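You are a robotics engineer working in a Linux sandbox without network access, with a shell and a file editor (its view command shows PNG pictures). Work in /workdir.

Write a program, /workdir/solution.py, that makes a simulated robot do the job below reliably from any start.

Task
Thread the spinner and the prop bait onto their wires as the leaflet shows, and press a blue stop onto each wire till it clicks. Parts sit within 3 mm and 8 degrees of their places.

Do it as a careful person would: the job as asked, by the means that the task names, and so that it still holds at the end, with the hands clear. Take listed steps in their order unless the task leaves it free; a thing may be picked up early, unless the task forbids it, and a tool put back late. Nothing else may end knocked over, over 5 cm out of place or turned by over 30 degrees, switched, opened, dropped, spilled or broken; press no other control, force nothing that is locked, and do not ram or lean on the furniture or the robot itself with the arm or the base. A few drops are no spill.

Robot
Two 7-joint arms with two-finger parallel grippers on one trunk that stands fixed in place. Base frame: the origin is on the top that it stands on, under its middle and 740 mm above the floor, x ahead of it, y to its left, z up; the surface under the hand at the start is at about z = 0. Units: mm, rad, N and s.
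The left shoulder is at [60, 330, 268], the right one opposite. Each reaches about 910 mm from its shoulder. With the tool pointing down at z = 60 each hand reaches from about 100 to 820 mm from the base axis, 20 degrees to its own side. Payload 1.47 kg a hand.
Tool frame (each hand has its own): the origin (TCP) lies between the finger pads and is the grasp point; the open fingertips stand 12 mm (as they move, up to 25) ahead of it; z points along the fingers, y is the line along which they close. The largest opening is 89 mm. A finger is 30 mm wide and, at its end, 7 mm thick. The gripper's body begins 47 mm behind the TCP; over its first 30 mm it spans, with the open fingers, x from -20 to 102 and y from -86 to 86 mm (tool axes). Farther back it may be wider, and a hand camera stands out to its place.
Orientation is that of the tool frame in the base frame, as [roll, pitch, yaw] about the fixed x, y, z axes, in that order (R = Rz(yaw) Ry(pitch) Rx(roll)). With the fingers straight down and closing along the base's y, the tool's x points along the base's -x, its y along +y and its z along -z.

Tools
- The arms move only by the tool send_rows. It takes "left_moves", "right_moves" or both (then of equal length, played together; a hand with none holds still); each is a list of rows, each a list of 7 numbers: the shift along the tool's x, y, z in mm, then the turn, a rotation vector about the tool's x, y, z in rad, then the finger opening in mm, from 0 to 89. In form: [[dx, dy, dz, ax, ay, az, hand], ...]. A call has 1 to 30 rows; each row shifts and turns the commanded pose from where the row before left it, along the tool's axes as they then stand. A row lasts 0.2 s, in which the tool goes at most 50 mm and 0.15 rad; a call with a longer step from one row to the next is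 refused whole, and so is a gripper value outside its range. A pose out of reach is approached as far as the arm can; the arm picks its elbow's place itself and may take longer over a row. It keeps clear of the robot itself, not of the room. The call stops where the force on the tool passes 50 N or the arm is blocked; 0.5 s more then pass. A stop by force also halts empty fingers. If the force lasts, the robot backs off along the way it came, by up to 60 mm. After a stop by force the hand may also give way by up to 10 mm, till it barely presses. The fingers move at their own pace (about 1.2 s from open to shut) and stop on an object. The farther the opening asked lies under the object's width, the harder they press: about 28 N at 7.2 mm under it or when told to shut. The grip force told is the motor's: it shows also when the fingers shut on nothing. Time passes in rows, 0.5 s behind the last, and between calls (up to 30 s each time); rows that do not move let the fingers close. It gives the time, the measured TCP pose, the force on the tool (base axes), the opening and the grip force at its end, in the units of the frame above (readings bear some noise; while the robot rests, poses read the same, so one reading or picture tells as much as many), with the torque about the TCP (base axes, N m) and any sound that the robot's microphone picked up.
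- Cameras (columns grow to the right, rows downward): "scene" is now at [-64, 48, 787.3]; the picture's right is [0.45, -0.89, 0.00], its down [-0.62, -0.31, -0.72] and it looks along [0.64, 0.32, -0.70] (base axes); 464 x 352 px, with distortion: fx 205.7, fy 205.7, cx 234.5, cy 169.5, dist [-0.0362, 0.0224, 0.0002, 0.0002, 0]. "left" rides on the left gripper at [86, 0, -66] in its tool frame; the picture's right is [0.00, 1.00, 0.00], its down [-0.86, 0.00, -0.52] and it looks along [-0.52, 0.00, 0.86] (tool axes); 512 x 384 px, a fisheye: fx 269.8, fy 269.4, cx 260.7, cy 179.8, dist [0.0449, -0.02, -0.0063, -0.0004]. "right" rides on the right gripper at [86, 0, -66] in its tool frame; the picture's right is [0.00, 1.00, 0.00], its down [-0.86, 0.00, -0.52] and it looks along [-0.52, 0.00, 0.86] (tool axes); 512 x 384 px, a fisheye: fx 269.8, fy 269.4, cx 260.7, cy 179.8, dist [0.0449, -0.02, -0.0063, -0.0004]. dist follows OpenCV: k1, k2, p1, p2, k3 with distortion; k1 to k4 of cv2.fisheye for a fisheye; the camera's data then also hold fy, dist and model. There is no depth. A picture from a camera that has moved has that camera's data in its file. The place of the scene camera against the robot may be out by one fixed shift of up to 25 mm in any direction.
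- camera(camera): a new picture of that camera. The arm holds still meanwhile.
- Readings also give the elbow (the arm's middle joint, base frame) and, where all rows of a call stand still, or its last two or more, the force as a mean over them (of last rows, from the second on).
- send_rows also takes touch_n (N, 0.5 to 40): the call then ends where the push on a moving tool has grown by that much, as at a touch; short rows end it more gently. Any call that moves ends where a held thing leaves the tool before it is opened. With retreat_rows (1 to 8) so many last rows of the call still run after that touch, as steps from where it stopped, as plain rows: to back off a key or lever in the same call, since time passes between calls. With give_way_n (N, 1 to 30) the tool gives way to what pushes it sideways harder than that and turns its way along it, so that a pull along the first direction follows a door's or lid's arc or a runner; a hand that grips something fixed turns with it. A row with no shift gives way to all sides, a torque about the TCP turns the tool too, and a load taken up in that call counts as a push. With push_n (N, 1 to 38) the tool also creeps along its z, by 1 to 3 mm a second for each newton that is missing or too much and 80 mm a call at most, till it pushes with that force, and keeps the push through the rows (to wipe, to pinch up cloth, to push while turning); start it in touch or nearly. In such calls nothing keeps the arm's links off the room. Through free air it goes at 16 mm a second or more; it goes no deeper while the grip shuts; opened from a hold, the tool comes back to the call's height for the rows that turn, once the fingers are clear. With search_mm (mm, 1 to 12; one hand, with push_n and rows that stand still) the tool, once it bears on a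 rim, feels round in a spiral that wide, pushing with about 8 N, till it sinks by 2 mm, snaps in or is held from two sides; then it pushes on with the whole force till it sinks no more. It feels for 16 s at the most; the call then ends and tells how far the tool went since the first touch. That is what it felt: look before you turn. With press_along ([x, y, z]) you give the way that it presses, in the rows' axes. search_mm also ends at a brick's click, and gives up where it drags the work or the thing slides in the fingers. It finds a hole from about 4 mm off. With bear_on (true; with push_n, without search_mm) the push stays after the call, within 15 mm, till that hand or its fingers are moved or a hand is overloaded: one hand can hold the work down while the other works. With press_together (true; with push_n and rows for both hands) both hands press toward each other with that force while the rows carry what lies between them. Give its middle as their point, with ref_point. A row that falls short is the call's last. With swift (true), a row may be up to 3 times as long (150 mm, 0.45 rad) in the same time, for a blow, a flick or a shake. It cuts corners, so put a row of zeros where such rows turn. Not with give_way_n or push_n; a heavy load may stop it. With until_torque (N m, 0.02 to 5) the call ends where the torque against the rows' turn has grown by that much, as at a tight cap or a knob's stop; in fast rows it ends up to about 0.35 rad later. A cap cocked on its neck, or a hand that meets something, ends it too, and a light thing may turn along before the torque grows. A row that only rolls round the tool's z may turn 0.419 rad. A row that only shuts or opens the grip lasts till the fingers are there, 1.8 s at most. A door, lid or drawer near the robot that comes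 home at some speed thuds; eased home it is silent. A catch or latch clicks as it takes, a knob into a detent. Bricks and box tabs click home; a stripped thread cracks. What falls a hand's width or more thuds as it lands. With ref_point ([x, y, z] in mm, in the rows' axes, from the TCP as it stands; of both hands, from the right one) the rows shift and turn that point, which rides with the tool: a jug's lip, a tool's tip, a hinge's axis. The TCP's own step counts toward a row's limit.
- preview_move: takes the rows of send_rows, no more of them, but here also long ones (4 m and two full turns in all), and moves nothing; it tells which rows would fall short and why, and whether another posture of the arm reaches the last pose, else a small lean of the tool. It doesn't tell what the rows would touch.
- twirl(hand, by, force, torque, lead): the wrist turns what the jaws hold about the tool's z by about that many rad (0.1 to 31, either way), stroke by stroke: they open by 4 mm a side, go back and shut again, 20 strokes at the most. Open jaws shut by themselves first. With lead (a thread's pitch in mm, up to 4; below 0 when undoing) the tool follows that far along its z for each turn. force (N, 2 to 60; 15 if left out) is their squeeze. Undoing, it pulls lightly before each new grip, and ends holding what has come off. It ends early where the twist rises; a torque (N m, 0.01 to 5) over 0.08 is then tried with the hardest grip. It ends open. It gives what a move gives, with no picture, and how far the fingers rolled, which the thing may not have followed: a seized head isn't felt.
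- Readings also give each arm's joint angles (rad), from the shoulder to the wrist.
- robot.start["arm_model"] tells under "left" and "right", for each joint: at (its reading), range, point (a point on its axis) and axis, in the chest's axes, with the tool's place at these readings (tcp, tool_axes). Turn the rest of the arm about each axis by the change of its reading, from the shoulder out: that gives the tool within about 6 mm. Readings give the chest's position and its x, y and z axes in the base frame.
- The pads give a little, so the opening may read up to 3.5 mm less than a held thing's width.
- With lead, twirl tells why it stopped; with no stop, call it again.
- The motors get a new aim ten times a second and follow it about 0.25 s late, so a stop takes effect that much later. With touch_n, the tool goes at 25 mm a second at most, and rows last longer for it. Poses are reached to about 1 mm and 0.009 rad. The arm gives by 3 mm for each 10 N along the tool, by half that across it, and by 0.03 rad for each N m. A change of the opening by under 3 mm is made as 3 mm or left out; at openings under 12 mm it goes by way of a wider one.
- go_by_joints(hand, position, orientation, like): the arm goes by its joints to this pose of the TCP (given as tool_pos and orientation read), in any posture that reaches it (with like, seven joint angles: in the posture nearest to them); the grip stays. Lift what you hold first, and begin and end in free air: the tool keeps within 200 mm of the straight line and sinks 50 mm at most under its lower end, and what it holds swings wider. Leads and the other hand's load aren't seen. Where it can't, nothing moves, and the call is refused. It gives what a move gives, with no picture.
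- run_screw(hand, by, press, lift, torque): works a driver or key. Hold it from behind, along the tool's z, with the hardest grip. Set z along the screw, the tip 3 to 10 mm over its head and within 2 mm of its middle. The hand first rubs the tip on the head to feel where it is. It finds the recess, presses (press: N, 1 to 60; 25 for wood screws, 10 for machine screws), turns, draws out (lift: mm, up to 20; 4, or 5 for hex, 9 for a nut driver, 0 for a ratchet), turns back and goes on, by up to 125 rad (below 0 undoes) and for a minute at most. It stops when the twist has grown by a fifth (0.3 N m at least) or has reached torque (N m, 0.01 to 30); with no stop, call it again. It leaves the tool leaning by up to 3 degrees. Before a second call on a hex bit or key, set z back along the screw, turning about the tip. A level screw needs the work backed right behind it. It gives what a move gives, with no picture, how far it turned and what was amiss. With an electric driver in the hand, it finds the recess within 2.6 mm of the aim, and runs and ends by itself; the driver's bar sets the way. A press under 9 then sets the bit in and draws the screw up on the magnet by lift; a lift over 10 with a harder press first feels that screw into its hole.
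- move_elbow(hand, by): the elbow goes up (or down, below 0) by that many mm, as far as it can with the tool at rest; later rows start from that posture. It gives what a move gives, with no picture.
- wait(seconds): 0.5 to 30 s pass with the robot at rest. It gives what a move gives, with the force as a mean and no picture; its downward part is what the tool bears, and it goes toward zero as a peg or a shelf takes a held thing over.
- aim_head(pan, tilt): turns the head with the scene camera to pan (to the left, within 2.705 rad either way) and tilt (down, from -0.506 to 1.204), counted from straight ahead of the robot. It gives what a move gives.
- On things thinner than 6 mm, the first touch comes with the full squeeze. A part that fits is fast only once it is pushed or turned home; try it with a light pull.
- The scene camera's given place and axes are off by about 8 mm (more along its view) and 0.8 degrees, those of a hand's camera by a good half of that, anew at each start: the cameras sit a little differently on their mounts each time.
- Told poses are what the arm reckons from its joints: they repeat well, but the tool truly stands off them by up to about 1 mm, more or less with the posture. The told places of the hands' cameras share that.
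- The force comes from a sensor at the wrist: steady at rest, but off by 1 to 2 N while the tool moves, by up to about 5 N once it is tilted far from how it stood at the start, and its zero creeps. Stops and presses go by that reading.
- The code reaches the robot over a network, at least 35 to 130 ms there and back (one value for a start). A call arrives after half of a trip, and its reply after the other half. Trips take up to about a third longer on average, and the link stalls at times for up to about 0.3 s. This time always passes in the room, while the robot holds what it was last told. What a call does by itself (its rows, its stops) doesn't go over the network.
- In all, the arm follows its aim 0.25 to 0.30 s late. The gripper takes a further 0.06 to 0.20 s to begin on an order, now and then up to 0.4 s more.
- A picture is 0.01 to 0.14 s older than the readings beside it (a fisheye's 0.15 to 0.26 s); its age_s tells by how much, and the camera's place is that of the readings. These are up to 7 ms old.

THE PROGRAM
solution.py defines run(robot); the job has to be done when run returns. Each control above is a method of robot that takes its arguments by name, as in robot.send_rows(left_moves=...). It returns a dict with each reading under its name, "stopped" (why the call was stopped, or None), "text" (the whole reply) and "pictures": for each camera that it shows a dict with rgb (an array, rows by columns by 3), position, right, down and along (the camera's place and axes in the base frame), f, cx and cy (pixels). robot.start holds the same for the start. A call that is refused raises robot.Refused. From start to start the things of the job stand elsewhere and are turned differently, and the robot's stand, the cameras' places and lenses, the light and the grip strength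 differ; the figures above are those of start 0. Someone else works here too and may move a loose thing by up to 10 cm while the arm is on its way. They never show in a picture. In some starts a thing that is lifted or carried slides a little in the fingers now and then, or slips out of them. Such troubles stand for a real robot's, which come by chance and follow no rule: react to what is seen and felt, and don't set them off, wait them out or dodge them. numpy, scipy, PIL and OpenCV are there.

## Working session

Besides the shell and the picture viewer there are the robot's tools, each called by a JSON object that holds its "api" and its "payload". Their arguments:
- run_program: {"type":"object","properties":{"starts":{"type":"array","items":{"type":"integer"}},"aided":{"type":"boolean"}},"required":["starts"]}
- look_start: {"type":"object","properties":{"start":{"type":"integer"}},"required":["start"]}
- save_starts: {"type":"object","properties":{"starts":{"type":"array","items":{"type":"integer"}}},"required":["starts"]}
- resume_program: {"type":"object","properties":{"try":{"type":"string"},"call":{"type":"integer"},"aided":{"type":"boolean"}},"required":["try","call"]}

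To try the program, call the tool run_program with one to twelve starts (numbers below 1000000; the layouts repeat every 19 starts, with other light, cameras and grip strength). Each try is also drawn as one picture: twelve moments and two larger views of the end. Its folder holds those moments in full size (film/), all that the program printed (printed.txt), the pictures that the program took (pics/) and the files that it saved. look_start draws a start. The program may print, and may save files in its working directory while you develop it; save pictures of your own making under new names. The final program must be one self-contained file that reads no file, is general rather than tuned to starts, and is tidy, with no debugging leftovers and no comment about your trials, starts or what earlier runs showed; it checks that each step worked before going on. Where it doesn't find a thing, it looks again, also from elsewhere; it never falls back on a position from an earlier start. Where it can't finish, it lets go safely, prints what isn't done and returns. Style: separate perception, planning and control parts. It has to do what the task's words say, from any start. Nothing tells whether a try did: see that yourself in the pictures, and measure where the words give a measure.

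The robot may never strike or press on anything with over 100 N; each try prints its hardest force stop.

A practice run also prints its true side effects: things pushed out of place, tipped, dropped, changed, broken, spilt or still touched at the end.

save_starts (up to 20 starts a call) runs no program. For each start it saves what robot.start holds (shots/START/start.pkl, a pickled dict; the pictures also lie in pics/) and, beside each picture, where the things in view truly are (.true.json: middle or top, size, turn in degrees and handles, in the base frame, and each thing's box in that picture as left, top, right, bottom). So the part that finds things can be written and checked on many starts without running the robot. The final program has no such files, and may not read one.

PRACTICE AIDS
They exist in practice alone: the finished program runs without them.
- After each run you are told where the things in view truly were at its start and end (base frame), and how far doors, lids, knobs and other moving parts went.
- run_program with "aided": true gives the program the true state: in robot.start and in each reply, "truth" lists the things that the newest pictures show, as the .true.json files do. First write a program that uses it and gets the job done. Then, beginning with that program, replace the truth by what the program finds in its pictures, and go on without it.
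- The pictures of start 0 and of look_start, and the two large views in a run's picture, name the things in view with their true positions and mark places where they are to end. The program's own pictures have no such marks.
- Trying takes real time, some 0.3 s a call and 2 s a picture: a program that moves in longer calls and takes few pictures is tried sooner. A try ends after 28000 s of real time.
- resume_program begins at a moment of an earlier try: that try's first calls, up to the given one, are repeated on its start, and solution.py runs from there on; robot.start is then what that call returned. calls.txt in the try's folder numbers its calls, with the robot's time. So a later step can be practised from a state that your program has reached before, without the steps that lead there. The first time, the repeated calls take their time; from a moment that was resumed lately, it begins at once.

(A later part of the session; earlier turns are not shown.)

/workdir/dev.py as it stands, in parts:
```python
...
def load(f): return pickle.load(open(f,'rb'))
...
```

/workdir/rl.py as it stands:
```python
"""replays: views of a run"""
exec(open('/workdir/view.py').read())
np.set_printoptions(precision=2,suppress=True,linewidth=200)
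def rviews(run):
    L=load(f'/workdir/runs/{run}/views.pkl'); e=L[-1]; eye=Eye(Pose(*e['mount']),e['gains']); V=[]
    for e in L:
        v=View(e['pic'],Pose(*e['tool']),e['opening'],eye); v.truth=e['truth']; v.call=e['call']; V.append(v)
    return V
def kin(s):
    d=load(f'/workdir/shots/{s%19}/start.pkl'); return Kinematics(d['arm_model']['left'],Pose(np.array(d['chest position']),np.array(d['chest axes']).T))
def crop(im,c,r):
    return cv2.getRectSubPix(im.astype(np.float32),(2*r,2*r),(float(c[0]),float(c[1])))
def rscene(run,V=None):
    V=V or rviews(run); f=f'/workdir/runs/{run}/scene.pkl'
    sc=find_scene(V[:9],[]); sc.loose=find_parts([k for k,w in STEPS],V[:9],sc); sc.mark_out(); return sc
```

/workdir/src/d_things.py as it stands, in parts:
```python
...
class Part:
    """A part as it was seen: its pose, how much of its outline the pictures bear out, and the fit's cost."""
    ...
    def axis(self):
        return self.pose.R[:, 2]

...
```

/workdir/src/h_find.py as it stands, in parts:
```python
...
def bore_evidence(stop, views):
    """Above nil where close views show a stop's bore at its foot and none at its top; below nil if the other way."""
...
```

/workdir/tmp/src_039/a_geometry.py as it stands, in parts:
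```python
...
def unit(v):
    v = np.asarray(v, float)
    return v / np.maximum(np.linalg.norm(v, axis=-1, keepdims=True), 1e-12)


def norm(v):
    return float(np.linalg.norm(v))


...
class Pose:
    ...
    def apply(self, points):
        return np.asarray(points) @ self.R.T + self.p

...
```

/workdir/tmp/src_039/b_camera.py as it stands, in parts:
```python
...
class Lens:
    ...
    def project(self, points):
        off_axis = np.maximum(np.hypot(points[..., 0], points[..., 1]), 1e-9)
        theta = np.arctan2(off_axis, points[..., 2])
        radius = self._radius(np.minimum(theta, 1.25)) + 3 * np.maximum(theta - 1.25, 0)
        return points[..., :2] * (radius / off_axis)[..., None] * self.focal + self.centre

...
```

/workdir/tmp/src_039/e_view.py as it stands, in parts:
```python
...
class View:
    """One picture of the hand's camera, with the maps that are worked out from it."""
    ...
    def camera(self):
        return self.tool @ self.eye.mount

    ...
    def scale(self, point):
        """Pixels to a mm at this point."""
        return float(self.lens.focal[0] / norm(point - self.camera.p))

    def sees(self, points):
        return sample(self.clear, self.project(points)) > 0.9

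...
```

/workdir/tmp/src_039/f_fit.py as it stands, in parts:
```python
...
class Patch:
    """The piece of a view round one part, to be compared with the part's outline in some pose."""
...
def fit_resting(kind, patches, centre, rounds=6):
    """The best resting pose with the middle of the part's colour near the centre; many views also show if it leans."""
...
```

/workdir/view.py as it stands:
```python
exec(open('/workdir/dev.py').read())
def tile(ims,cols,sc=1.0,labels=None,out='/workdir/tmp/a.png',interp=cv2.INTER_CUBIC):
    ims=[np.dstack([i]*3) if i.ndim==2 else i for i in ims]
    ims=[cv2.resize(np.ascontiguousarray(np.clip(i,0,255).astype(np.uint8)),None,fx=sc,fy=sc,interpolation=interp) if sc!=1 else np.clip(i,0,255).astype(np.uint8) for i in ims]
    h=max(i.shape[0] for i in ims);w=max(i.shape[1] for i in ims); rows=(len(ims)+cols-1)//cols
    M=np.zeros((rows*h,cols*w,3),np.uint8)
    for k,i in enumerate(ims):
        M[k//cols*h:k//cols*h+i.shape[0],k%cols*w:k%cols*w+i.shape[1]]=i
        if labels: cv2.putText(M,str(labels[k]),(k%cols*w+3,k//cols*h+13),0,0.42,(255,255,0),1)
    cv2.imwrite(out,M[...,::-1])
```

```bash
cd /workdir; cat src/d_things.py src/e_view.py src/f_fit.py
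```

```text
def lathe(*profile, around=18):
    """Points on a body of revolution about z, from (height, radius) pairs."""
    a = np.linspace(0, 2 * math.pi, around, endpoint=False)
    return np.vstack([np.column_stack([r * np.cos(a), r * np.sin(a), np.full(around, z)]) for z, r in profile])


def leaf(root, tip, width, twist=0.0, taper=0.0, bulge=0.0):
    """Points on an oval blade from its root to its tip."""
    along = (np.array(tip, float) - root) / 2
    across = turn(unit(along) * twist) @ [0.0, width / 2, 0.0]
    normal = unit(np.cross(along, across))
    a = np.linspace(0, 2 * math.pi, 24, endpoint=False)[:, None]
    rim = np.cos(a) * along + np.sin(a) * (1 + taper * np.cos(a)) * across
    return np.vstack([rim, 0.6 * rim[::2] + bulge * normal]) + root + along


@dataclass(frozen=True, eq=False)
class Kind:
    """A kind of part. Its frame has z along the bore, upward as threaded, with the origin at the foot."""
    name: str
    colour: str
    pieces: tuple               # convex pieces in the part's colour
    height: float
    grip_heights: tuple         # where the pads may take it, the best place first
    grip_width: float
    marks: tuple = ()           # convex pieces that are white, grey or black
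    mouths: tuple = (1, -1)     # the ends at which the bore can be seen: top, foot
    either_way_up: bool = False
    yaw_period: float = 0.0     # 0 where the turn about the bore cannot be seen
    winged: bool = False        # the jaws must close across the part's x
    soft: bool = False          # taken from the side it squashes, so it is stood up before it is threaded
    usual_match: float = 0.86   # how well its outline can be expected to fit
    rest_tilts: tuple = (0, 0)  # about the part's y, when it rests on a flat top foot down, and foot up
    droop: float = 0.0          # about the part's y, when it sits on its wire

    def seated_at(self, foot, yaw):
        return Pose(foot, turn(UP * yaw) @ turn([0, self.droop, 0]))

    @cached_property
    def outline(self):
        return np.vstack(self.pieces + self.marks)

    @cached_property
    def middle(self):
        return (self.outline.min(0) + self.outline.max(0)) / 2

    @cached_property
    def radius(self):
        return float(np.linalg.norm(self.outline - self.middle, axis=1).max())

    @cached_property
    def colour_centre(self):
        """The middle of what shows in the part's colour."""
        sizes = [ConvexHull(piece, qhull_options="QJ").area for piece in self.pieces]
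        return np.average([piece.mean(0) for piece in self.pieces], axis=0, weights=sizes)

    @cached_property
    def rims(self):
        """Points on the rims of a winged part's hub and wings, and the rims' directions there."""
        loops = [lathe((z, HUB_RADIUS), around=10) for z in (0, self.height)] + [wing[:24] for wing in self.pieces[1:]]
        points = np.vstack(loops)
        directions = np.vstack([unit(np.roll(loop, -1, 0) - np.roll(loop, 1, 0)) for loop in loops])
        shown = (np.arange(len(points)) < 20) | (np.hypot(points[:, 0], points[:, 1]) > HUB_RADIUS + 2)
        return points[shown], directions[shown]

    @cached_property
    def wing_points(self):
        """A point well out on each wing."""
        return [0.22 * wing[12] + 0.78 * wing[0] for wing in self.pieces[1:]]

    @cached_property
    def skin(self):
        """Points about 2 mm apart all over the part."""
        points = [self.outline]
        for piece in self.pieces + self.marks:
            corners = piece[ConvexHull(piece, qhull_options="QJ").simplices]
            shares = np.random.default_rng(0).dirichlet(np.ones(3), 40)
            points.append((shares @ corners).reshape(-1, 3))
        points = np.vstack(points)
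        return points[np.unique(np.round(points / 1.8), axis=0, return_index=True)[1]]


def bead(name, colour, radius):
    shape = lathe(*[(7 + z, radius * math.sqrt(1 - (z / 9.4) ** 2)) for z in (-7, -5, -2.6, 0, 2.6, 5, 7)])
    return Kind(name, colour, (shape,), 14, (7,), 14.2, either_way_up=True)


MOUTH_RADIUS = 2.4
HUB_RADIUS = 5.5
HUB = lathe((0, HUB_RADIUS), (12, HUB_RADIUS))
RED_BEAD = bead("red bead", "red", 7.1)
WHITE_BEAD = bead("white bead", "plain", 7.5)
STOP = Kind("stop", "blue", (lathe((0, 5.9), (11.5, 5.9), (13.2, 5.3), (14, 4.2)),), 14, (7, 9.5), 12.1, mouths=(-1,))
BULLET = Kind("bullet weight", "brass", (lathe((0, 6.8), (2, 7.2), (14, 7.2), (21, 6.4), (27, 4.9)),),
              27, (12, 17), 14)
HEAD = Kind("head", "yellow", (lathe((0, 11.2), (2, 12.4), (12, 12.5), (17, 11.2), (21.5, 8.8), (25, 5.5)),),
            25, (10, 13), 25.2, yaw_period=math.pi,
            marks=tuple(lathe((12, 4), (13.4, 3.6), around=10)[:, [0, 2, 1]] * [1, s, 1] + 10.5 * UP for s in (1, -1)))
BODY = Kind("striped body", "green",
            (lathe((0, 5.5), (8, 8.3), (19, 11.2), (30, 12.5), (42, 12.5), (47, 11.6), (48, 10.3)),), 48, (32, 38), 24.2)
SKIRT = Kind("skirt", "orange", (lathe((0, 4), (3, 12.8), (13, 12.0), (23, 10.0), (31, 7.4)),), 42, (41, 36), 13.8,
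             marks=(lathe((31, 6.6), (42, 6.6)),), mouths=(), soft=True, usual_match=0.7)
BLADE = Kind("spinner blade", "brass", (HUB, leaf((5.5, 0, 10), (34, 0, -17.5), 24, taper=0.18, bulge=1.5)),
             12, (6,), 10.5, yaw_period=2 * math.pi, winged=True, rest_tilts=(-0.40, -0.77), droop=0.1)
PROPELLER = Kind("propeller", "plain", (HUB,) + tuple(leaf((5 * s, 0, 6), (27.3 * s, 0, 6), 13.5, 0.55 * s * s, 0.1)
                                                    for s in (1, -1)),
                 12, (7,), 10.5, either_way_up=True, yaw_period=math.pi, winged=True)
KINDS = (RED_BEAD, WHITE_BEAD, STOP, BULLET, HEAD, BODY, SKIRT, BLADE, PROPELLER)


@dataclass(frozen=True, eq=False)
class Part:
    """A part as it was seen: its pose, how much of its outline the pictures bear out, and the fit's cost."""
    kind: Kind
    pose: Pose
    match: float = 1.0
    cost: float = 0.0

    @property
    def middle(self):
        return self.pose.apply(self.kind.middle)

    @property
    def axis(self):
        return self.pose.R[:, 2]

    @cached_property
    def skin(self):
        return self.pose.apply(self.kind.skin)

    @property
    def upright(self):
        return (abs(self.axis[2]) if self.kind.either_way_up else self.axis[2]) > 0.6

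    @property
    def inverted(self):
        return self.axis[2] < -0.6 and not self.kind.either_way_up

    @property
    def yaw(self):
        return azimuth_of(self.pose.R[:, 0])

    @property
    def flipped(self):
        return self.pose @ Pose(self.kind.height * UP, turn([math.pi, 0, 0]))

    @property
    def both_ways(self):
        """The poses in which the part may count as the right way up."""
        return (self.pose, self.flipped) if self.kind.either_way_up else (self.pose,)


# ======================================================================================
# Perception
# ======================================================================================

WOOD = np.array([1.24, 1.0, 0.73])
WOOD_CHROMA = np.array([0.075, 0.082])
# For each colour: its hue about the wood's chroma, the hue's tolerance, and how far from the wood it lies.
COLOURS = {"red": (-0.27, 0.28, 0.24), "orange": (0.27, 0.28, 0.17), "brass": (1.40, 0.95, 0.085),
           "yellow": (1.62, 0.40, 0.14), "green": (2.50, 0.45, 0.16), "blue": (-2.05, 0.45, 0.26),
           "plain": (-2.32, 0.60, 0.075)}


def ramp(x, zero, one):
    return np.clip((x - zero) / (one - zero), 0, 1)


def sample(image, pixels):
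    """Bilinear samples at (..., 2) pixels; zero outside the picture."""
    flat = np.asarray(pixels, np.float32).reshape(-1, 2)
    grid = np.resize(flat, (len(flat) // 512 + 1, 512, 2))
    values = cv2.remap(image, grid, None, cv2.INTER_LINEAR)
    return values.reshape((-1,) + image.shape[2:])[:len(flat)].reshape(np.shape(pixels)[:-1] + image.shape[2:])


def disc(diameter):
    size = int(diameter) // 2 * 2 + 1
    return cv2.getStructuringElement(cv2.MORPH_ELLIPSE, (size, size))


@dataclass
class Eye:
    """The hand's camera: its seat in the tool frame, and the gains that undo its colour cast."""
    mount: Pose = CAMERA_MOUNT
    gains: np.ndarray = field(default_factory=lambda: np.ones(3))

    def balance(self, views):
        """Sets the gains so that the bench, which fills the warmer half of the pictures, takes the colour WOOD."""
        pixels = np.vstack([view.raw[20:200:4, 60:-60:4].reshape(-1, 3) for view in views]).astype(float)
        pixels = pixels[pixels[:, 1] > 30]
        cast = np.log(pixels[:, [0, 2]].clip(1) / pixels[:, 1:2])
        warmth = cast[:, 0] - cast[:, 1]
        mode = np.median(cast[warmth > np.median(warmth)], 0)
        for _ in range(4):
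            mode = np.median(cast[np.linalg.norm(cast - mode, axis=1) < 0.12], 0)
        self.gains = WOOD / np.exp([mode[0], 0, mode[1]])


class View:
    """One picture of the hand's camera, with the maps that are worked out from it."""

    def __init__(self, picture, tool, opening, eye):
        self.picture = picture
        self.raw = np.asarray(picture["rgb"])
        self.lens = Lens(np.array([picture["f"], picture["fy"]]), np.array([picture["cx"], picture["cy"]]),
                         np.array(picture["dist"]))
        self.tool = tool
        self.opening = opening
        self.eye = eye
        self._members = {}

    def afresh(self):
        """The same view without the maps that were worked out before the camera was known."""
        return View(self.picture, self.tool, self.opening, self.eye)

    @property
    def camera(self):
        return self.tool @ self.eye.mount

    def project(self, points):
        return self.lens.project(self.camera.local(points))

    def rays(self, pixels):
        return self.lens.rays(pixels) @ self.camera.R.T

    def on_level(self, pixels, z):
        """Where the rays of these pixels meet the level z."""
        rays, origin = self.rays(pixels), self.camera.p
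        return origin + rays * ((z - origin[2]) / np.minimum(rays[..., 2], -0.05))[..., None]

    def scale(self, point):
        """Pixels to a mm at this point."""
        return float(self.lens.focal[0] / norm(point - self.camera.p))

    def sees(self, points):
        return sample(self.clear, self.project(points)) > 0.9

    def shadow(self, faces):
        """1 on the pixels that show any of these flat faces, each given by its corners."""
        mask = np.zeros(self.raw.shape[:2], np.float32)
        for corners in faces:
            rim = np.vstack([np.linspace(a, b, 24) for a, b in zip(corners, np.roll(corners, -1, 0))])
            cv2.fillPoly(mask, [np.round(self.project(rim) * 8).astype(np.int32)], 1, shift=3)
        return mask

    def outline_mask(self, shapes):
        """1 on the pixels within the convex outline of any of these sets of points."""
        mask = np.zeros(self.raw.shape[:2], np.float32)
        for points in shapes:
            cv2.fillConvexPoly(mask, cv2.convexHull(np.round(self.project(points) * 8).astype(np.int32)), 1, shift=3)
        return mask

    @cached_property
    def clear(self):
        """1 where the picture shows the room, 0 on the hand and in the lens's dark corners."""
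        boxes = np.concatenate([finger_boxes(self.opening), PALM_BOXES[:1]])
        mask = 1 - self.outline_mask(self.tool.apply(box_corners(boxes)))
        rows, columns = np.indices(mask.shape)
        mask[np.hypot(columns - self.lens.centre[0], rows - self.lens.centre[1]) > 1.04 * self.lens.focal[0]] = 0
        return cv2.erode(mask, disc(3), borderValue=0)

    @cached_property
    def rgb(self):
        return cv2.GaussianBlur(self.raw.astype(np.float32), (0, 0), 0.6) * self.eye.gains.astype(np.float32)

    @cached_property
    def root_rgb(self):
        """In this, an edge in the shade counts about as much as one in the light."""
        return np.sqrt(self.rgb)

    @cached_property
    def grey(self):
        return self.rgb.mean(2)

    @cached_property
    def light(self):
        return np.log(self.grey + 8)

    @cached_property
    def ink(self):
        """Thin dark marks."""
        return ramp(cv2.morphologyEx(self.light, cv2.MORPH_BLACKHAT, disc(7)), 0.08, 0.4)

    @cached_property
    def warmth(self):
        """Red less blue: high on wood, nil on grey things however bright."""
        return self.rgb[..., 0] - self.rgb[..., 2]

    @cached_property
    def chroma(self):
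        return -np.diff(self.rgb, axis=2) / (self.rgb.sum(2, keepdims=True) + 12)

    @cached_property
    def glints(self):
        """The patches that outshine their surroundings, numbered."""
        around = cv2.medianBlur(self.grey.clip(0, 255).astype(np.uint8), 61) + 8.0
        bright = (self.grey > 1.35 * around) | (self.raw[..., 1] > 225)
        return cv2.connectedComponents(bright.astype(np.uint8))[1].astype(np.float32)

    def _with_glints(self, share):
        """Adds the glints that the colour runs round."""
        rims = cv2.dilate(self.glints, disc(7)).astype(int) * (self.glints == 0)
        ringed = np.bincount(rims.ravel(), share.ravel(), int(self.glints.max()) + 1) > 0.3 * np.bincount(
            rims.ravel(), None, int(self.glints.max()) + 1)
        ringed[0] = False
        return cv2.morphologyEx(np.maximum(share, ringed[self.glints.astype(int)]), cv2.MORPH_CLOSE, disc(5))

    def against(self, ground):
        """This view with, where the mask marks a grey ground, only that counted as plain which stands out from it."""
        blur, weights = 9 * self.lens.focal[0] / self.camera.p[2], ground * self.clear
        for _ in range(4):
            sheen = cv2.GaussianBlur(weights * self.light, (0, 0), blur) / (cv2.GaussianBlur(weights, (0, 0), blur) + 1e-6)
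            odd = ramp(np.abs(self.light - sheen), 0.06, 0.16)
            weights = ground * self.clear * (1.01 - odd)
        other = copy.copy(self)
        other._members = {"plain": np.where(ground > 0, odd, self.member("plain")).astype(np.float32)}
        return other

    def member(self, colour):
        """For each pixel, the share that has this colour."""
        if colour not in self._members:
            hue, tolerance, full = COLOURS[colour]
            offset = self.chroma - WOOD_CHROMA
            size = np.linalg.norm(offset, axis=2)
            off_hue = np.abs(wrap(np.arctan2(offset[..., 1], offset[..., 0]) - hue))
            share = ramp(size, 0.25 * full, full) * ramp(off_hue, 1.25 * tolerance, 0.75 * tolerance)
            if colour == "plain":
                share *= ramp(size, 0.2, 0.15)
            if colour == "blue":
                share *= ramp(size, 0.12, 0.16)
            share = share.astype(np.float32)
            if colour in ("brass", "yellow", "green"):
                share = cv2.morphologyEx(self._with_glints(share), cv2.MORPH_OPEN, disc(5))
            self._members[colour] = share.astype(np.float32)
        return self._members[colour]


SWELL_DOUBT = 0.8      # pixels by which blur and light may swell or shrink an outline


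def coverage(outline, pixels, blur, swell=0.0):
    """For each pixel, the share that the convex hull of the outline's points covers, swollen by so many pixels."""
    hull = cv2.convexHull(outline.astype(np.float32))[:, 0]
    if len(hull) < 3:
        return np.zeros(len(pixels), np.float32)
    sides = np.roll(hull, -1, 0) - hull
    normals = (sides[:, ::-1] * [1, -1] / np.maximum(np.hypot(*sides.T), 1e-6)[:, None]).astype(np.float32)
    outside = (normals @ pixels.T - (normals * hull).sum(1)[:, None]).max(0)
    return 0.5 - 0.5 * np.tanh((outside - float(swell)) / blur)


class Patch:
    """The piece of a view round one part, to be compared with the part's outline in some pose."""

    MOUTH = lathe((0, 2.1), around=8)

    def __init__(self, view, kind, middle, hidden=None, margin=4.0):
        self.view, self.kind, self.camera = view, kind, view.camera
        self.scale = view.scale(middle)
        radius = (kind.radius + margin) * self.scale + 3
        step = 1 if radius < 36 else 2
        offsets = np.arange(-int(radius), int(radius) + 1, step)
        grid = np.stack(np.meshgrid(offsets, offsets), -1).reshape(-1, 2)
        grid = (grid[np.hypot(*grid.T) < radius] + np.round(view.project(middle))).astype(np.float32)
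        shown = sample(view.clear if hidden is None else view.clear * (1 - hidden), grid) > 0.9
        self.pixels = grid[shown]
        self.colour = sample(view.member(kind.colour), self.pixels)
        self.plain = sample(view.member("plain"), self.pixels)
        self.weight = step / math.sqrt(0.09 * kind.radius * self.scale)
        self.blur = 0.6 + 0.3 * step

    @cached_property
    def spots(self):
        """Dark spots of a bore's size well inside the part's colour."""
        light = np.log(self.view.rgb.max(2) + 8)
        darkness = cv2.morphologyEx(light, cv2.MORPH_BLACKHAT, disc(max(5, 6 * self.scale)))
        solid = cv2.morphologyEx(self.view.member(self.kind.colour), cv2.MORPH_CLOSE, disc(5 * self.scale))
        inner = cv2.erode(solid, disc(max(3, 3.5 * self.scale)))
        return sample(ramp(darkness, 0.06, 0.25) * inner, self.pixels)

    def _cover(self, seat, points, blur, swell=0.0):
        return coverage(self.view.lens.project(seat.apply(points)), self.pixels, blur, swell)

    def render(self, pose, blur, swell=0.0):
        """What the part covers in its own colour, and what its marks cover."""
        seat = self.camera.inverse() @ pose
        body = np.max([self._cover(seat, piece, blur, swell) for piece in self.kind.pieces], 0)
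        marks = np.zeros_like(body)
        for mark in self.kind.marks:
            cover = self._cover(seat, mark, blur)
            facing = unit(seat.R @ (mark.mean(0) - self.kind.colour_centre)) @ -unit(seat.apply(mark.mean(0)))
            marks = np.maximum(marks, cover * (1 - body * ramp(facing, 0.1, -0.3)))
        return body * (1 - marks), marks

    def mouths(self, pose):
        seat = self.camera.inverse() @ pose
        shown = np.zeros(len(self.pixels), np.float32)
        for end in self.kind.mouths:
            facing = ramp(-end * seat.R[:, 2] @ unit(seat.p), 0.3, 0.6)
            if facing > 0:
                shown += facing * self._cover(seat, self.MOUTH + UP * (self.kind.height / 2 + end * (
                    self.kind.height / 2 - 0.5)), 1.0)
        return shown

    def misfit(self, pose, blur=1.0, swell=0.0):
        body, marks = self.render(pose, self.blur * blur, swell)
        rows = [body - self.colour]
        if self.kind.marks:
            rows.append(0.7 * (marks - self.plain))
        if self.kind.mouths and self.scale > 0.95:
            rows.append(1.5 * (self.mouths(pose) - self.spots))
        return np.concatenate(rows) * self.weight

    def agreement(self, pose):
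        """Pixels that both outline and picture give to the part, and pixels that either does."""
        body, marks = self.render(pose, self.blur)
        near = self.render(pose, 4.0)[0] > 0.12
        seen = np.minimum(self.colour * near, 1 - marks)
        return np.array([np.minimum(body, seen).sum(), np.maximum(body, seen).sum()]) * self.weight ** 2


def descend(residuals, size, steps, rounds):
    """Damped Gauss-Newton from zero; gives the parameters and the sum of squares."""
    x = np.zeros(size)
    r = residuals(x)
    for _ in range(rounds):
        J = np.column_stack([(residuals(x + d) - r) / h for d, h in zip(np.diag(steps), steps)])
        step = -np.linalg.solve(J.T @ J + np.diag(1e-3 / steps ** 2), J.T @ r)
        for share in (1.6, 0.8, 0.25):
            trial = residuals(x + share * step)
            if trial @ trial < r @ r:
                break
        else:
            break
        x, r = x + share * step, trial
        if (np.abs(share * step) < 0.3 * steps).all():
            break
    return x, float(r @ r)


def refine(kind, patches, guess, shift_doubt, turn_doubt, axes=np.eye(3), rounds=6):
    """Fits a part's pose to the patches. The doubts say how far it may leave the guess along and about the axes."""
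    middle = guess.apply(kind.middle)
    doubt = np.concatenate([shift_doubt, turn_doubt, [SWELL_DOUBT]])
    free = np.flatnonzero(doubt > 0)
    steps = np.repeat([0.15, 0.015, 0.15], [3, 3, 1])[free]

    def pose_of(x):
        change = np.zeros(7)
        change[free] = x
        R = turn(axes @ change[3:6]) @ guess.R
        return Pose(middle + axes @ change[:3] - R @ kind.middle, R)

    x = np.zeros(len(free))
    for blur, count in ((2.0, 2), (1.0, rounds)):
        def residuals(dx):
            pose = pose_of(x + dx)
            misfits = [patch.misfit(pose, blur, (x + dx)[-1]) for patch in patches]
            return np.concatenate(misfits + [(x + dx) / doubt[free]])
        dx, cost = descend(residuals, len(free), steps, count)
        x = x + dx
    pose = pose_of(x)
    both, either = np.sum([patch.agreement(pose) for patch in patches], 0)
    return Part(kind, pose, float(both / max(either, 1e-6)), cost)


def resting_axes(kind):
    """The ways in which a part may rest on a level top, each as a list of axes at different turns."""
    def turns(R, period):
        yaws = np.arange(0, period - 0.01, math.pi / 8) if period else [0.0]
        return [turn(UP * yaw) @ R for yaw in yaws]

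    ways = {"standing": turns(turn([0, kind.rest_tilts[0], 0]), kind.yaw_period),
            "lying": turns(turn([math.pi / 2, 0, 0]), math.pi if kind.either_way_up else 2 * math.pi)}
    if not kind.either_way_up:
        ways["inverted"] = turns(turn([math.pi, 0, 0]) @ turn([0, kind.rest_tilts[1], 0]), kind.yaw_period)
    return ways


def rough_misfit(patches, pose):
    return sum(np.square(patch.misfit(pose, 1.5)).sum() for patch in patches)


def less_likely(fit):
    return replace(fit, cost=1.15 * fit.cost + 3)


def fit_resting(kind, patches, centre, rounds=6):
    """The best resting pose with the middle of the part's colour near the centre; many views also show if it leans."""
    fits = []
    for way, choices in resting_axes(kind).items():
        guesses = [Pose(centre - R @ kind.colour_centre, R) for R in choices]
        guesses.sort(key=lambda pose: rough_misfit(patches, pose))
        lying = way == "lying"
        lean = 0.2 if kind.winged else 0.03
        for guess in guesses[:2 if lying or kind.winged else 1]:
            doubt = (0.06, 0, 1.0) if lying and not kind.winged else (lean, lean, 1.0 if kind.yaw_period else 0)
            fit = refine(kind, patches, guess, (20, 20, 8), doubt, frame_along(UP, guess.R[:, 0]), rounds)
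            fits.append(fit if way == "standing" else less_likely(fit))
    if len(patches) > 4 and not kind.winged:
        fits += [less_likely(fit_leaning(kind, patches, fit.pose)) for fit in fits]
    return min(fits, key=lambda fit: fit.cost)


def fit_leaning(kind, patches, guess):
    """The pose near the guess, at whatever tilt."""
    return refine(kind, patches, guess, (20, 20, 20), (0.5, 0.5, 1.0 if kind.yaw_period else 0), guess.R, 10)


def fit_hanging(kind, patches, centre):
    """The pose of a part that hangs more or less upright round this point of a wire."""
    guesses = [Pose(centre - R @ kind.pieces[0].mean(0), R) for R in resting_axes(kind)["standing"]]
    return fit_leaning(kind, patches, min(guesses, key=lambda pose: rough_misfit(patches, pose)))


def edge_strength(view, pixels, normals, reach=1.2):
    """How sharply the picture changes across these pixels; zero where the hand hides them."""
    inner, outer = pixels - reach * normals, pixels + reach * normals
    step = np.linalg.norm(sample(view.root_rgb, outer) - sample(view.root_rgb, inner), axis=-1)
    return (np.sqrt(np.minimum(step, 5.0)) - 0.55) * (sample(view.clear, inner) * sample(view.clear, outer) > 0.8)


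def rim_strength(kind, places, axes, views, reach=1.2, aside=0.0):
    """For many poses of a winged part, how much of an edge the views show at points of its rims and its hub's sides."""
    rims, along_rims = (lines @ axes.transpose(0, 2, 1) for lines in kind.rims)
    bores, total, count = axes[:, None, :, 2], 0.0, 0.1
    spine = bores * np.linspace(1.5, kind.height - 1.5, 5)[:, None]
    directions = np.hstack([along_rims, np.repeat(bores, 2 * spine.shape[1], 1)])
    for view in views:
        across = HUB_RADIUS * unit(np.cross(bores, places[:, None] - view.camera.p))
        points = places[:, None] + np.hstack([rims, spine + across, spine - across])
        pixels = view.project(points)
        normals = unit(view.project(points + 0.2 * directions) - pixels)[..., ::-1] * [1, -1]
        strength = edge_strength(view, pixels + aside * normals, normals, reach)
        total, count = total + np.minimum(strength, 1.0), count + (strength != 0)
    return total / count


def fit_rims(kind, views, spot, ground):
    """The resting pose of a winged part that the edges round a spot bear out best, whatever its faces mirror."""
    chance = np.random.default_rng(0)

    def merit(places, axes, reach):
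        above = places[:, 2] + (axes[:, 2] @ kind.outline.T).min(1) - ground
        return rim_strength(kind, places, axes, views, reach).mean(1) - 0.02 * np.maximum(0, -above - 1)

    axes = Rotation.from_quat(chance.normal(size=(6000, 4))).as_matrix()
    axes = axes[np.argsort(np.ptp(axes[:, 2] @ kind.outline.T, axis=1))[:1800]]
    anchors = np.array([piece.mean(0) for piece in kind.pieces] + [kind.colour_centre])
    places = spot - (axes @ anchors[chance.integers(len(anchors), size=len(axes)), :, None])[..., 0]
    for keep, brood, spread, reach in ((60, 14, 2.5, 3.0), (30, 20, 1.8, 2.2), (14, 30, 1.2, 1.6), (8, 40, 0.8, 1.2),
                                       (4, 60, 0.5, 1.2), (2, 80, 0.3, 1.2), (1, 120, 0.2, 1.2)):
        best = np.argsort(-merit(places, axes, reach))[:keep]
        change = spread * chance.normal(size=(keep, brood, 6)) * [0.7, 0.7, 0.7, 0.08, 0.04, 0.04] * (np.arange(brood) > 0)[:, None]
        turned = axes[best, None] @ Rotation.from_rotvec(change[..., 3:].reshape(-1, 3)).as_matrix().reshape(keep, brood, 3, 3)
        places = (places[best, None] + change[..., :3] + (axes[best, None] - turned) @ kind.colour_centre).reshape(-1, 3)
        axes = turned.reshape(-1, 3, 3)
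    best = merit(places, axes, 1.2).argmax()
    pose = Pose(places[best], axes[best])
    return Part(kind, pose, rim_match(kind, pose, views))


def rim_match(kind, pose, views):
    """High where edges run all along the rims, but not beside them, and the hub has the part's colour."""
    on, inside, outside = (rim_strength(kind, pose.p[None], pose.R[None], views, aside=aside)[0] for aside in (0, -4, 4))
    hub = pose.apply(lathe((4, 2), (8, 2), around=4))
    colour = np.mean([sample(view.member(kind.colour), view.project(hub)) for view in views])
    weakest = np.percentile(np.convolve(on, np.ones(5) / 5, "valid"), 15)
    return kind.usual_match * float(np.mean(on - (inside + outside) / 2) + 0.5 * weakest + 0.45 * min(colour, 0.7) - 0.2)
```

```bash
cd /workdir; ls runs; cat > tmp/t82.py <<'E'
exec(open('/workdir/rl.py').read())
import glob
for run in sorted(glob.glob('runs/0[23]*')):
    f=run+'/views.pkl'
    if not os.path.exists(f): continue
    try: L=load(f)
    except Exception as e: continue
    n=0;ex=None
    for e in L:
        for t in e['truth'] or []:
            if t['name']=='wire stop' and t.get('tilt',0)>30: n+=1; ex=t
    print(run,len(L),n,ex if n else '')
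E
python tmp/t82.py 2>&1 | cut -c1-330
```

```text
002_start1
003_start2
004_start2
005_start2
006_start2
007_start2
008_start12
008_start15
008_start6
008_start7
009_start15
009_start6
010_start0
010_start12
010_start14
010_start18
010_start21
010_start3
010_start5
010_start7
011_start0
012_start0
013_start0
014_start9
015_start9
016_start9
017_start5
018_start0
018_start3
018_start4
019_start3
020_start3
021_start0
021_start1
021_start12
021_start4
021_start6
021_start7
022_start10
022_start11
022_start12
022_start13
022_start16
022_start17
022_start7
022_start8
023_start12
023_start14
023_start15
023_start18
023_start2
023_start3
023_start5
023_start6
023_start7
023_start9
024_start18
025_start7
026_start5
027_start1
027_start10
027_start11
027_start13
027_start18
027_start4
027_start7
027_start8
028_start18
029_start7
030_start19
030_start20
030_start23
030_start26
030_start27
030_start29
030_start30
030_start32
030_start35
030_start36
030_start37
030_start5
031_start22
031_start24
031_start25
031_start28
031_start31
031_start33
031_start34
031_start35
031_start36
031_start38
031_start40
031_start5
032_start24
033_start24
034_start24
035_start5
036_start5
037_start28
038_start28
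039_start39
039_start41
039_start42
039_start43
039_start44
039_start45
039_start46
039_start47
039_start48
039_start49
039_start50
039_start51
runs/020_start3 0 0 
runs/021_start0 136 0 
runs/021_start1 156 42 {'name': 'wire stop', 'centre': [680.0, 384.0, 20.0], 'size': [12.0, 12.0, 14.0], 'yaw': -100.0, 'tilt': 90, 'foot_top_z': [11.0, 28.0]}
runs/021_start12 386 356 {'name': 'wire stop', 'centre': [77.0, 475.0, -734.0], 'size': [12.0, 12.0, 14.0], 'yaw': 43.0, 'tilt': 90, 'foot_top_z': [-743.0, -726.0]}
runs/021_start4 151 0 
runs/021_start6 146 0 
runs/021_start7 19 0 
runs/022_start10 172 0 
runs/022_start11 218 52 {'name': 'wire stop', 'centre': [509.0, 501.0, 42.0], 'size': [12.0, 12.0, 14.0], 'yaw': 122.0, 'tilt': 90, 'foot_top_z': [35.0, 49.0]}
runs/022_start12 296 298 {'name': 'wire stop', 'centre': [907.0, 477.0, 41.0], 'size': [12.0, 12.0, 14.0], 'yaw': 138.0, 'tilt': 89, 'foot_top_z': [34.0, 48.0]}
runs/022_start13 220 0 
runs/022_start16 365 0 
runs/022_start17 446 424 {'name': 'wire stop', 'centre': [545.0, 449.0, 41.0], 'size': [12.0, 12.0, 14.0], 'yaw': 121.0, 'tilt': 90, 'foot_top_z': [33.0, 50.0]}
runs/022_start7 242 0 
runs/022_start8 324 0 
runs/023_start12 149 145 {'name': 'wire stop', 'centre': [492.0, 306.0, 223.0], 'size': [12.0, 12.0, 14.0], 'yaw': -109.0, 'tilt': 49, 'foot_top_z': [212.0, 234.0]}
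runs/023_start14 127 0 
runs/023_start15 123 0 
runs/023_start18 85 0 
runs/023_start2 123 0 
runs/023_start3 145 0 
runs/023_start5 130 65 {'name': 'wire stop', 'centre': [693.0, 230.0, -734.0], 'size': [12.0, 12.0, 14.0], 'yaw': 175.0, 'tilt': 90, 'foot_top_z': [-742.0, -727.0]}
runs/023_start6 171 37 {'name': 'wire stop', 'centre': [639.0, 221.0, 210.0], 'size': [12.0, 12.0, 14.0], 'yaw': 99.0, 'tilt': 39, 'foot_top_z': [199.0, 220.0]}
runs/023_start7 74 0 
runs/023_start9 147 0 
runs/024_start18 14 0 
runs/025_start7 14 0 
runs/026_start5 5 0 
runs/027_start1 51 0 
runs/027_start10 31 0 
runs/027_start11 41 0 
runs/027_start13 25 0 
runs/027_start18 19 0 
runs/027_start4 19 0 
runs/027_start7 44 0 
runs/027_start8 19 0 
runs/028_start18 72 0 
runs/029_start7 16 0 
runs/030_start19 137 0 
runs/030_start20 118 0 
runs/030_start23 144 0 
runs/030_start26 142 0 
runs/030_start27 107 0 
runs/030_start29 130 0 
runs/030_start30 113 0 
runs/030_start32 115 0 
runs/030_start35 126 0 
runs/030_start36 171 0 
runs/030_start37 115 0 
runs/030_start5 271 0 
runs/031_start22 131 0 
runs/031_start24 65 0 
runs/031_start25 135 0 
runs/031_start28 133 0 
runs/031_start31 180 176 {'name': 'wire stop', 'centre': [491.0, 272.0, 45.0], 'size': [12.0, 12.0, 14.0], 'yaw': -95.0, 'tilt': 47, 'foot_top_z': [34.0, 56.0]}
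runs/031_start33 129 0 
runs/031_start34 119 0 
runs/031_start35 113 0 
runs/031_start36 121 0 
runs/031_start38 130 0 
runs/031_start40 115 0 
runs/031_start5 156 0 
runs/032_start24 0 0 
runs/033_start24 0 0 
runs/034_start24 0 0 
runs/035_start5 70 0 
runs/036_start5 74 0 
runs/037_start28 52 0 
runs/038_start28 62 0 
runs/039_start39 107 0 
runs/039_start41 166 0 
runs/039_start42 142 0 
runs/039_start43 145 0 
runs/039_start44 250 144 {'name': 'wire stop', 'centre': [617.0, 198.0, 46.0], 'size': [12.0, 12.0, 14.0], 'yaw': -117.0, 'tilt': 40, 'foot_top_z': [36.0, 56.0]}
runs/039_start45 133 0 
runs/039_start46 113 0 
runs/039_start47 129 0 
runs/039_start48 171 0 
runs/039_start49 153 0 
runs/039_start50 143 139 {'name': 'wire stop', 'centre': [492.0, 307.0, 45.0], 'size': [12.0, 12.0, 14.0], 'yaw': -101.0, 'tilt': 48, 'foot_top_z': [34.0, 56.0]}
runs/039_start51 111 0 
```

```bash
cd /workdir; cat > tmp/t83.py <<'E'
exec(open('/workdir/rl.py').read())
import glob
groups=[]
for run in ['021_start1','022_start11','022_start12','022_start17','023_start12','023_start5','023_start6','031_start31','039_start44','039_start50','021_start12']:
    V=rviews(run); G={}
    for i,v in enumerate(V):
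        for t in v.truth or []:
            if t['name']=='wire stop' and t.get('tilt',0)>60 and -5<t['centre'][2]<50:
                c=np.array(t['centre'])
                if v.scale(c)>0.95 and v.sees(c) and norm(v.tool.p-c)>25:
                    G.setdefault((tuple((c/4).round()),round(t['yaw']/20)),[]).append((i,c))
    for k,g in G.items():
        print(run,g[0][1],[i for i,_ in g]); groups.append((run,g[0][1],[i for i,_ in g]))
pickle.dump(groups,open('tmp/stopgroups.pkl','wb'))
E
python tmp/t83.py 2>&1 | cut -c1-230
```

```text
021_start1 [646. 211.   6.] [107, 108, 109, 116, 117, 118, 119]
021_start1 [539. 466.   6.] [141, 142, 143, 144, 145, 146, 147]
021_start1 [680. 384.  20.] [153, 154, 155]
022_start11 [737. 584.   6.] [172, 173, 174, 175, 176, 177, 178]
022_start11 [508. 503.   6.] [180, 181, 182, 183, 184, 185, 186, 187]
022_start11 [577. 564.   6.] [192, 193, 194, 195, 196, 197, 198, 199, 200, 201]
022_start11 [509. 500.   6.] [203, 204, 205, 206, 207, 208, 209, 210]
022_start12 [327. 220.   6.] [11, 31, 45, 46, 47, 48, 49, 50, 52, 53, 55, 62, 64, 83, 85, 86, 87, 263, 264, 265, 266, 267, 268, 269, 270]
022_start12 [907. 477.   6.] [278, 279, 280, 281, 282]
022_start17 [632. 196.   6.] [19, 20, 21, 38, 46, 54, 62, 70, 78, 86, 94, 102, 110, 118, 122]
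022_start17 [631. 197.   6.] [220, 222, 225, 226, 227, 246, 247, 248, 249, 252, 253, 266, 286, 287, 288, 385, 386, 387, 388, 389, 404, 405, 406, 407, 408, 414, 415, 416, 423, 424, 425, 426, 427, 428, 429]
022_start17 [546. 449.   6.] [431, 432, 433, 434, 435, 436, 437, 438]
022_start17 [545. 449.  41.] [439]
023_start12 [327. 220.   6.] [12, 40, 42, 43, 44, 45, 46, 48, 49, 53, 54, 55, 56, 59, 60, 61, 62, 118, 134, 135, 136, 137, 138, 139, 140, 141]
023_start6 [577. 261.   6.] [142, 143, 148, 149, 150, 151, 152, 153, 154]
023_start6 [541. 469.   6.] [156, 157, 158, 159, 160, 161, 162, 163]
031_start31 [327. 220.   6.] [52, 54, 55, 56, 57, 60, 61, 62, 63, 100, 102, 149, 165, 166, 167, 168, 169, 170, 171, 172]
039_start44 [593. 173.   6.] [118, 120, 121, 122, 123, 124, 125, 126, 152, 184, 185, 186, 187, 200, 205, 206, 207, 208, 209, 210, 211]
039_start44 [334. 378.   6.] [235, 236, 237, 238, 239, 240, 241, 242]
039_start50 [327. 220.   6.] [12, 40, 41, 42, 43, 112, 128, 129, 130, 131, 132, 133, 134, 135]
021_start12 [327. 220.   6.] [11, 25, 41, 42, 43, 126, 127, 128, 129, 130, 131, 132, 133]
021_start12 [460. 352.   7.] [142, 143, 144, 145, 146, 147, 148, 149, 150, 151, 152, 153, 154, 155, 156, 157, 158, 159, 160, 161, 162, 163]
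021_start12 [517. 545.   6.] [165, 166, 167, 168, 169, 170]
021_start12 [490. 483.   6.] [171, 172, 173, 174, 175, 176, 177, 178, 179, 180]
021_start12 [541. 469.   6.] [202, 203, 204, 205, 206, 207, 208, 230, 231, 232, 233, 234, 235, 236]
021_start12 [452. 311.   7.] [261, 262, 263, 264, 265, 266, 267, 268, 269, 270, 271]
021_start12 [452. 311.  42.] [272]
021_start12 [541. 469.   7.] [273, 274, 275, 276, 277, 278, 279]
021_start12 [518. 542.   6.] [281, 282, 283, 284, 285, 286, 287, 288]
021_start12 [460.  33.   6.] [310, 311, 312, 313, 314, 315, 316, 317]
021_start12 [539. 469.   6.] [339, 340, 341, 342, 343, 344, 345, 346, 347]
```

```bash
cd /workdir; cat > tmp/t84.py <<'E'
exec(open('/workdir/rl.py').read())
groups=load('tmp/stopgroups.pkl'); out=[]; last=None
for run,c,idx in groups:
    if len(idx)<5: continue
    if run!=last: V=rviews(run); last=run
    vs=[V[i] for i in idx[-8:]]
    patches=[Patch(v,STOP,c) for v in vs]
    fit=fit_resting(STOP,patches,c.astype(float))
    ev=bore_evidence(fit,vs)
    print(len(out),run,c,fit.middle,fit.axis,round(fit.match,2),round(ev,2))
    out.append((run,[dict(pic=v.picture,tool=(v.tool.p,v.tool.R),opening=v.opening,mount=(v.eye.mount.p,v.eye.mount.R),gains=v.eye.gains) for v in vs],(fit.pose.p,fit.pose.R)))
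pickle.dump(out,open('tmp/stopfits.pkl','wb'))
E
python tmp/t84.py 2>&1 | cut -c1-230
cat > tmp/t85.py <<'E'
exec(open('/workdir/rl.py').read())
D=load('tmp/stopfits.pkl'); ims=[];L=[]
def mk(e): return View(e['pic'],Pose(*e['tool']),e['opening'],Eye(Pose(*e['mount']),e['gains']))
for n,(run,es,pose) in enumerate(D):
    vs=[mk(e) for e in es]; stop=Part(STOP,Pose(*pose))
    for z,end in ((0,-1),(14,1)):
        c=stop.pose.apply(z*UP)
        f=[end*stop.axis@unit(v.camera.p-c) for v in vs]
        for k in np.argsort(f)[::-1][:2]:
            v=vs[k]; r=int(round(12*v.scale(c)))
            im=cv2.resize(crop(v.raw,v.project(c),r),(88,88),interpolation=cv2.INTER_CUBIC)
            ims.append(im*min(2.0,130/im.mean())); L.append(f"{n}{'F' if end<0 else 'T'} {f[k]:.2f}")
tile(ims,16,1,L)
E
python tmp/t85.py
```

```text
0 021_start1 [646. 211.   6.] [645.26 211.28   6.29] [-0.75  0.66  0.03] 0.88 0.78
1 021_start1 [539. 466.   6.] [539.07 466.44   6.32] [-0.96 -0.29  0.02] 0.89 0.59
2 022_start11 [737. 584.   6.] [736.08 583.21   6.88] [-0.88  0.46  0.1 ] 0.88 0.33
3 022_start11 [508. 503.   6.] [507.96 502.72   6.73] [ 0.98 -0.21 -0.01] 0.88 0.71
4 022_start11 [577. 564.   6.] [576.62 563.42   7.  ] [0.84 0.55 0.04] 0.87 0.31
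5 022_start11 [509. 500.   6.] [508.92 499.81   6.8 ] [ 0.86  0.51 -0.01] 0.89 0.43
6 022_start12 [327. 220.   6.] [326.6  219.91   6.72] [ 0.03 -1.   -0.05] 0.89 0.41
7 022_start12 [907. 477.   6.] [907.11 476.64   6.22] [-0.65 -0.76 -0.04] 0.92 0.0
8 022_start17 [632. 196.   6.] [631.74 195.65   6.72] [ 0.52 -0.85 -0.09] 0.89 0.69
9 022_start17 [631. 197.   6.] [631.13 196.25   6.83] [ 0.54 -0.84 -0.08] 0.89 0.01
10 022_start17 [546. 449.   6.] [545.54 448.52   6.76] [ 0.87  0.49 -0.02] 0.89 0.79
11 023_start12 [327. 220.   6.] [326.52 219.98   6.88] [ 0.03 -1.   -0.07] 0.88 0.2
12 023_start6 [577. 261.   6.] [576.85 260.25   7.12] [ 0.88 -0.48 -0.02] 0.87 0.13
13 023_start6 [541. 469.   6.] [541.01 468.23   6.84] [ 0.86  0.51 -0.03] 0.86 0.48
14 031_start31 [327. 220.   6.] [326.82 219.43   7.26] [ 0.02 -1.   -0.07] 0.88 0.15
15 039_start44 [593. 173.   6.] [592.08 171.7    7.37] [-1.   -0.08 -0.01] 0.83 0.43
16 039_start44 [334. 378.   6.] [334.7  377.32   7.17] [-0.03  1.   -0.01] 0.86 0.35
17 039_start50 [327. 220.   6.] [326.33 220.12   6.82] [ 0.03 -1.   -0.03] 0.89 0.36
18 021_start12 [327. 220.   6.] [326.54 219.89   6.84] [ 0.02 -1.   -0.04] 0.89 0.3
19 021_start12 [460. 352.   7.] [459.69 352.3    7.67] [ 0.02  0.   -1.  ] 0.88 2.81
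20 021_start12 [517. 545.   6.] [517.09 544.39   6.66] [-0.82 -0.56 -0.04] 0.88 0.51
21 021_start12 [490. 483.   6.] [490.04 483.25   6.68] [-0.66 -0.75 -0.03] 0.88 0.31
22 021_start12 [541. 469.   6.] [541.16 468.66   6.83] [0.95 0.3  0.  ] 0.88 0.46
23 021_start12 [452. 311.   7.] [452.21 311.48   8.14] [ 0.05  0.03 -1.  ] 0.81 2.63
24 021_start12 [541. 469.   7.] [541.25 468.41   7.71] [ 0.02 -0.01 -1.  ] 0.89 2.15
25 021_start12 [518. 542.   6.] [518.44 541.82   6.98] [-0.92 -0.39  0.03] 0.88 0.37
26 021_start12 [460.  33.   6.] [459.72  32.58   7.07] [-0.79  0.62  0.05] 0.88 0.9
27 021_start12 [539. 469.   6.] [539.53 468.58   6.82] [-0.94 -0.33  0.03] 0.88 0.6
```

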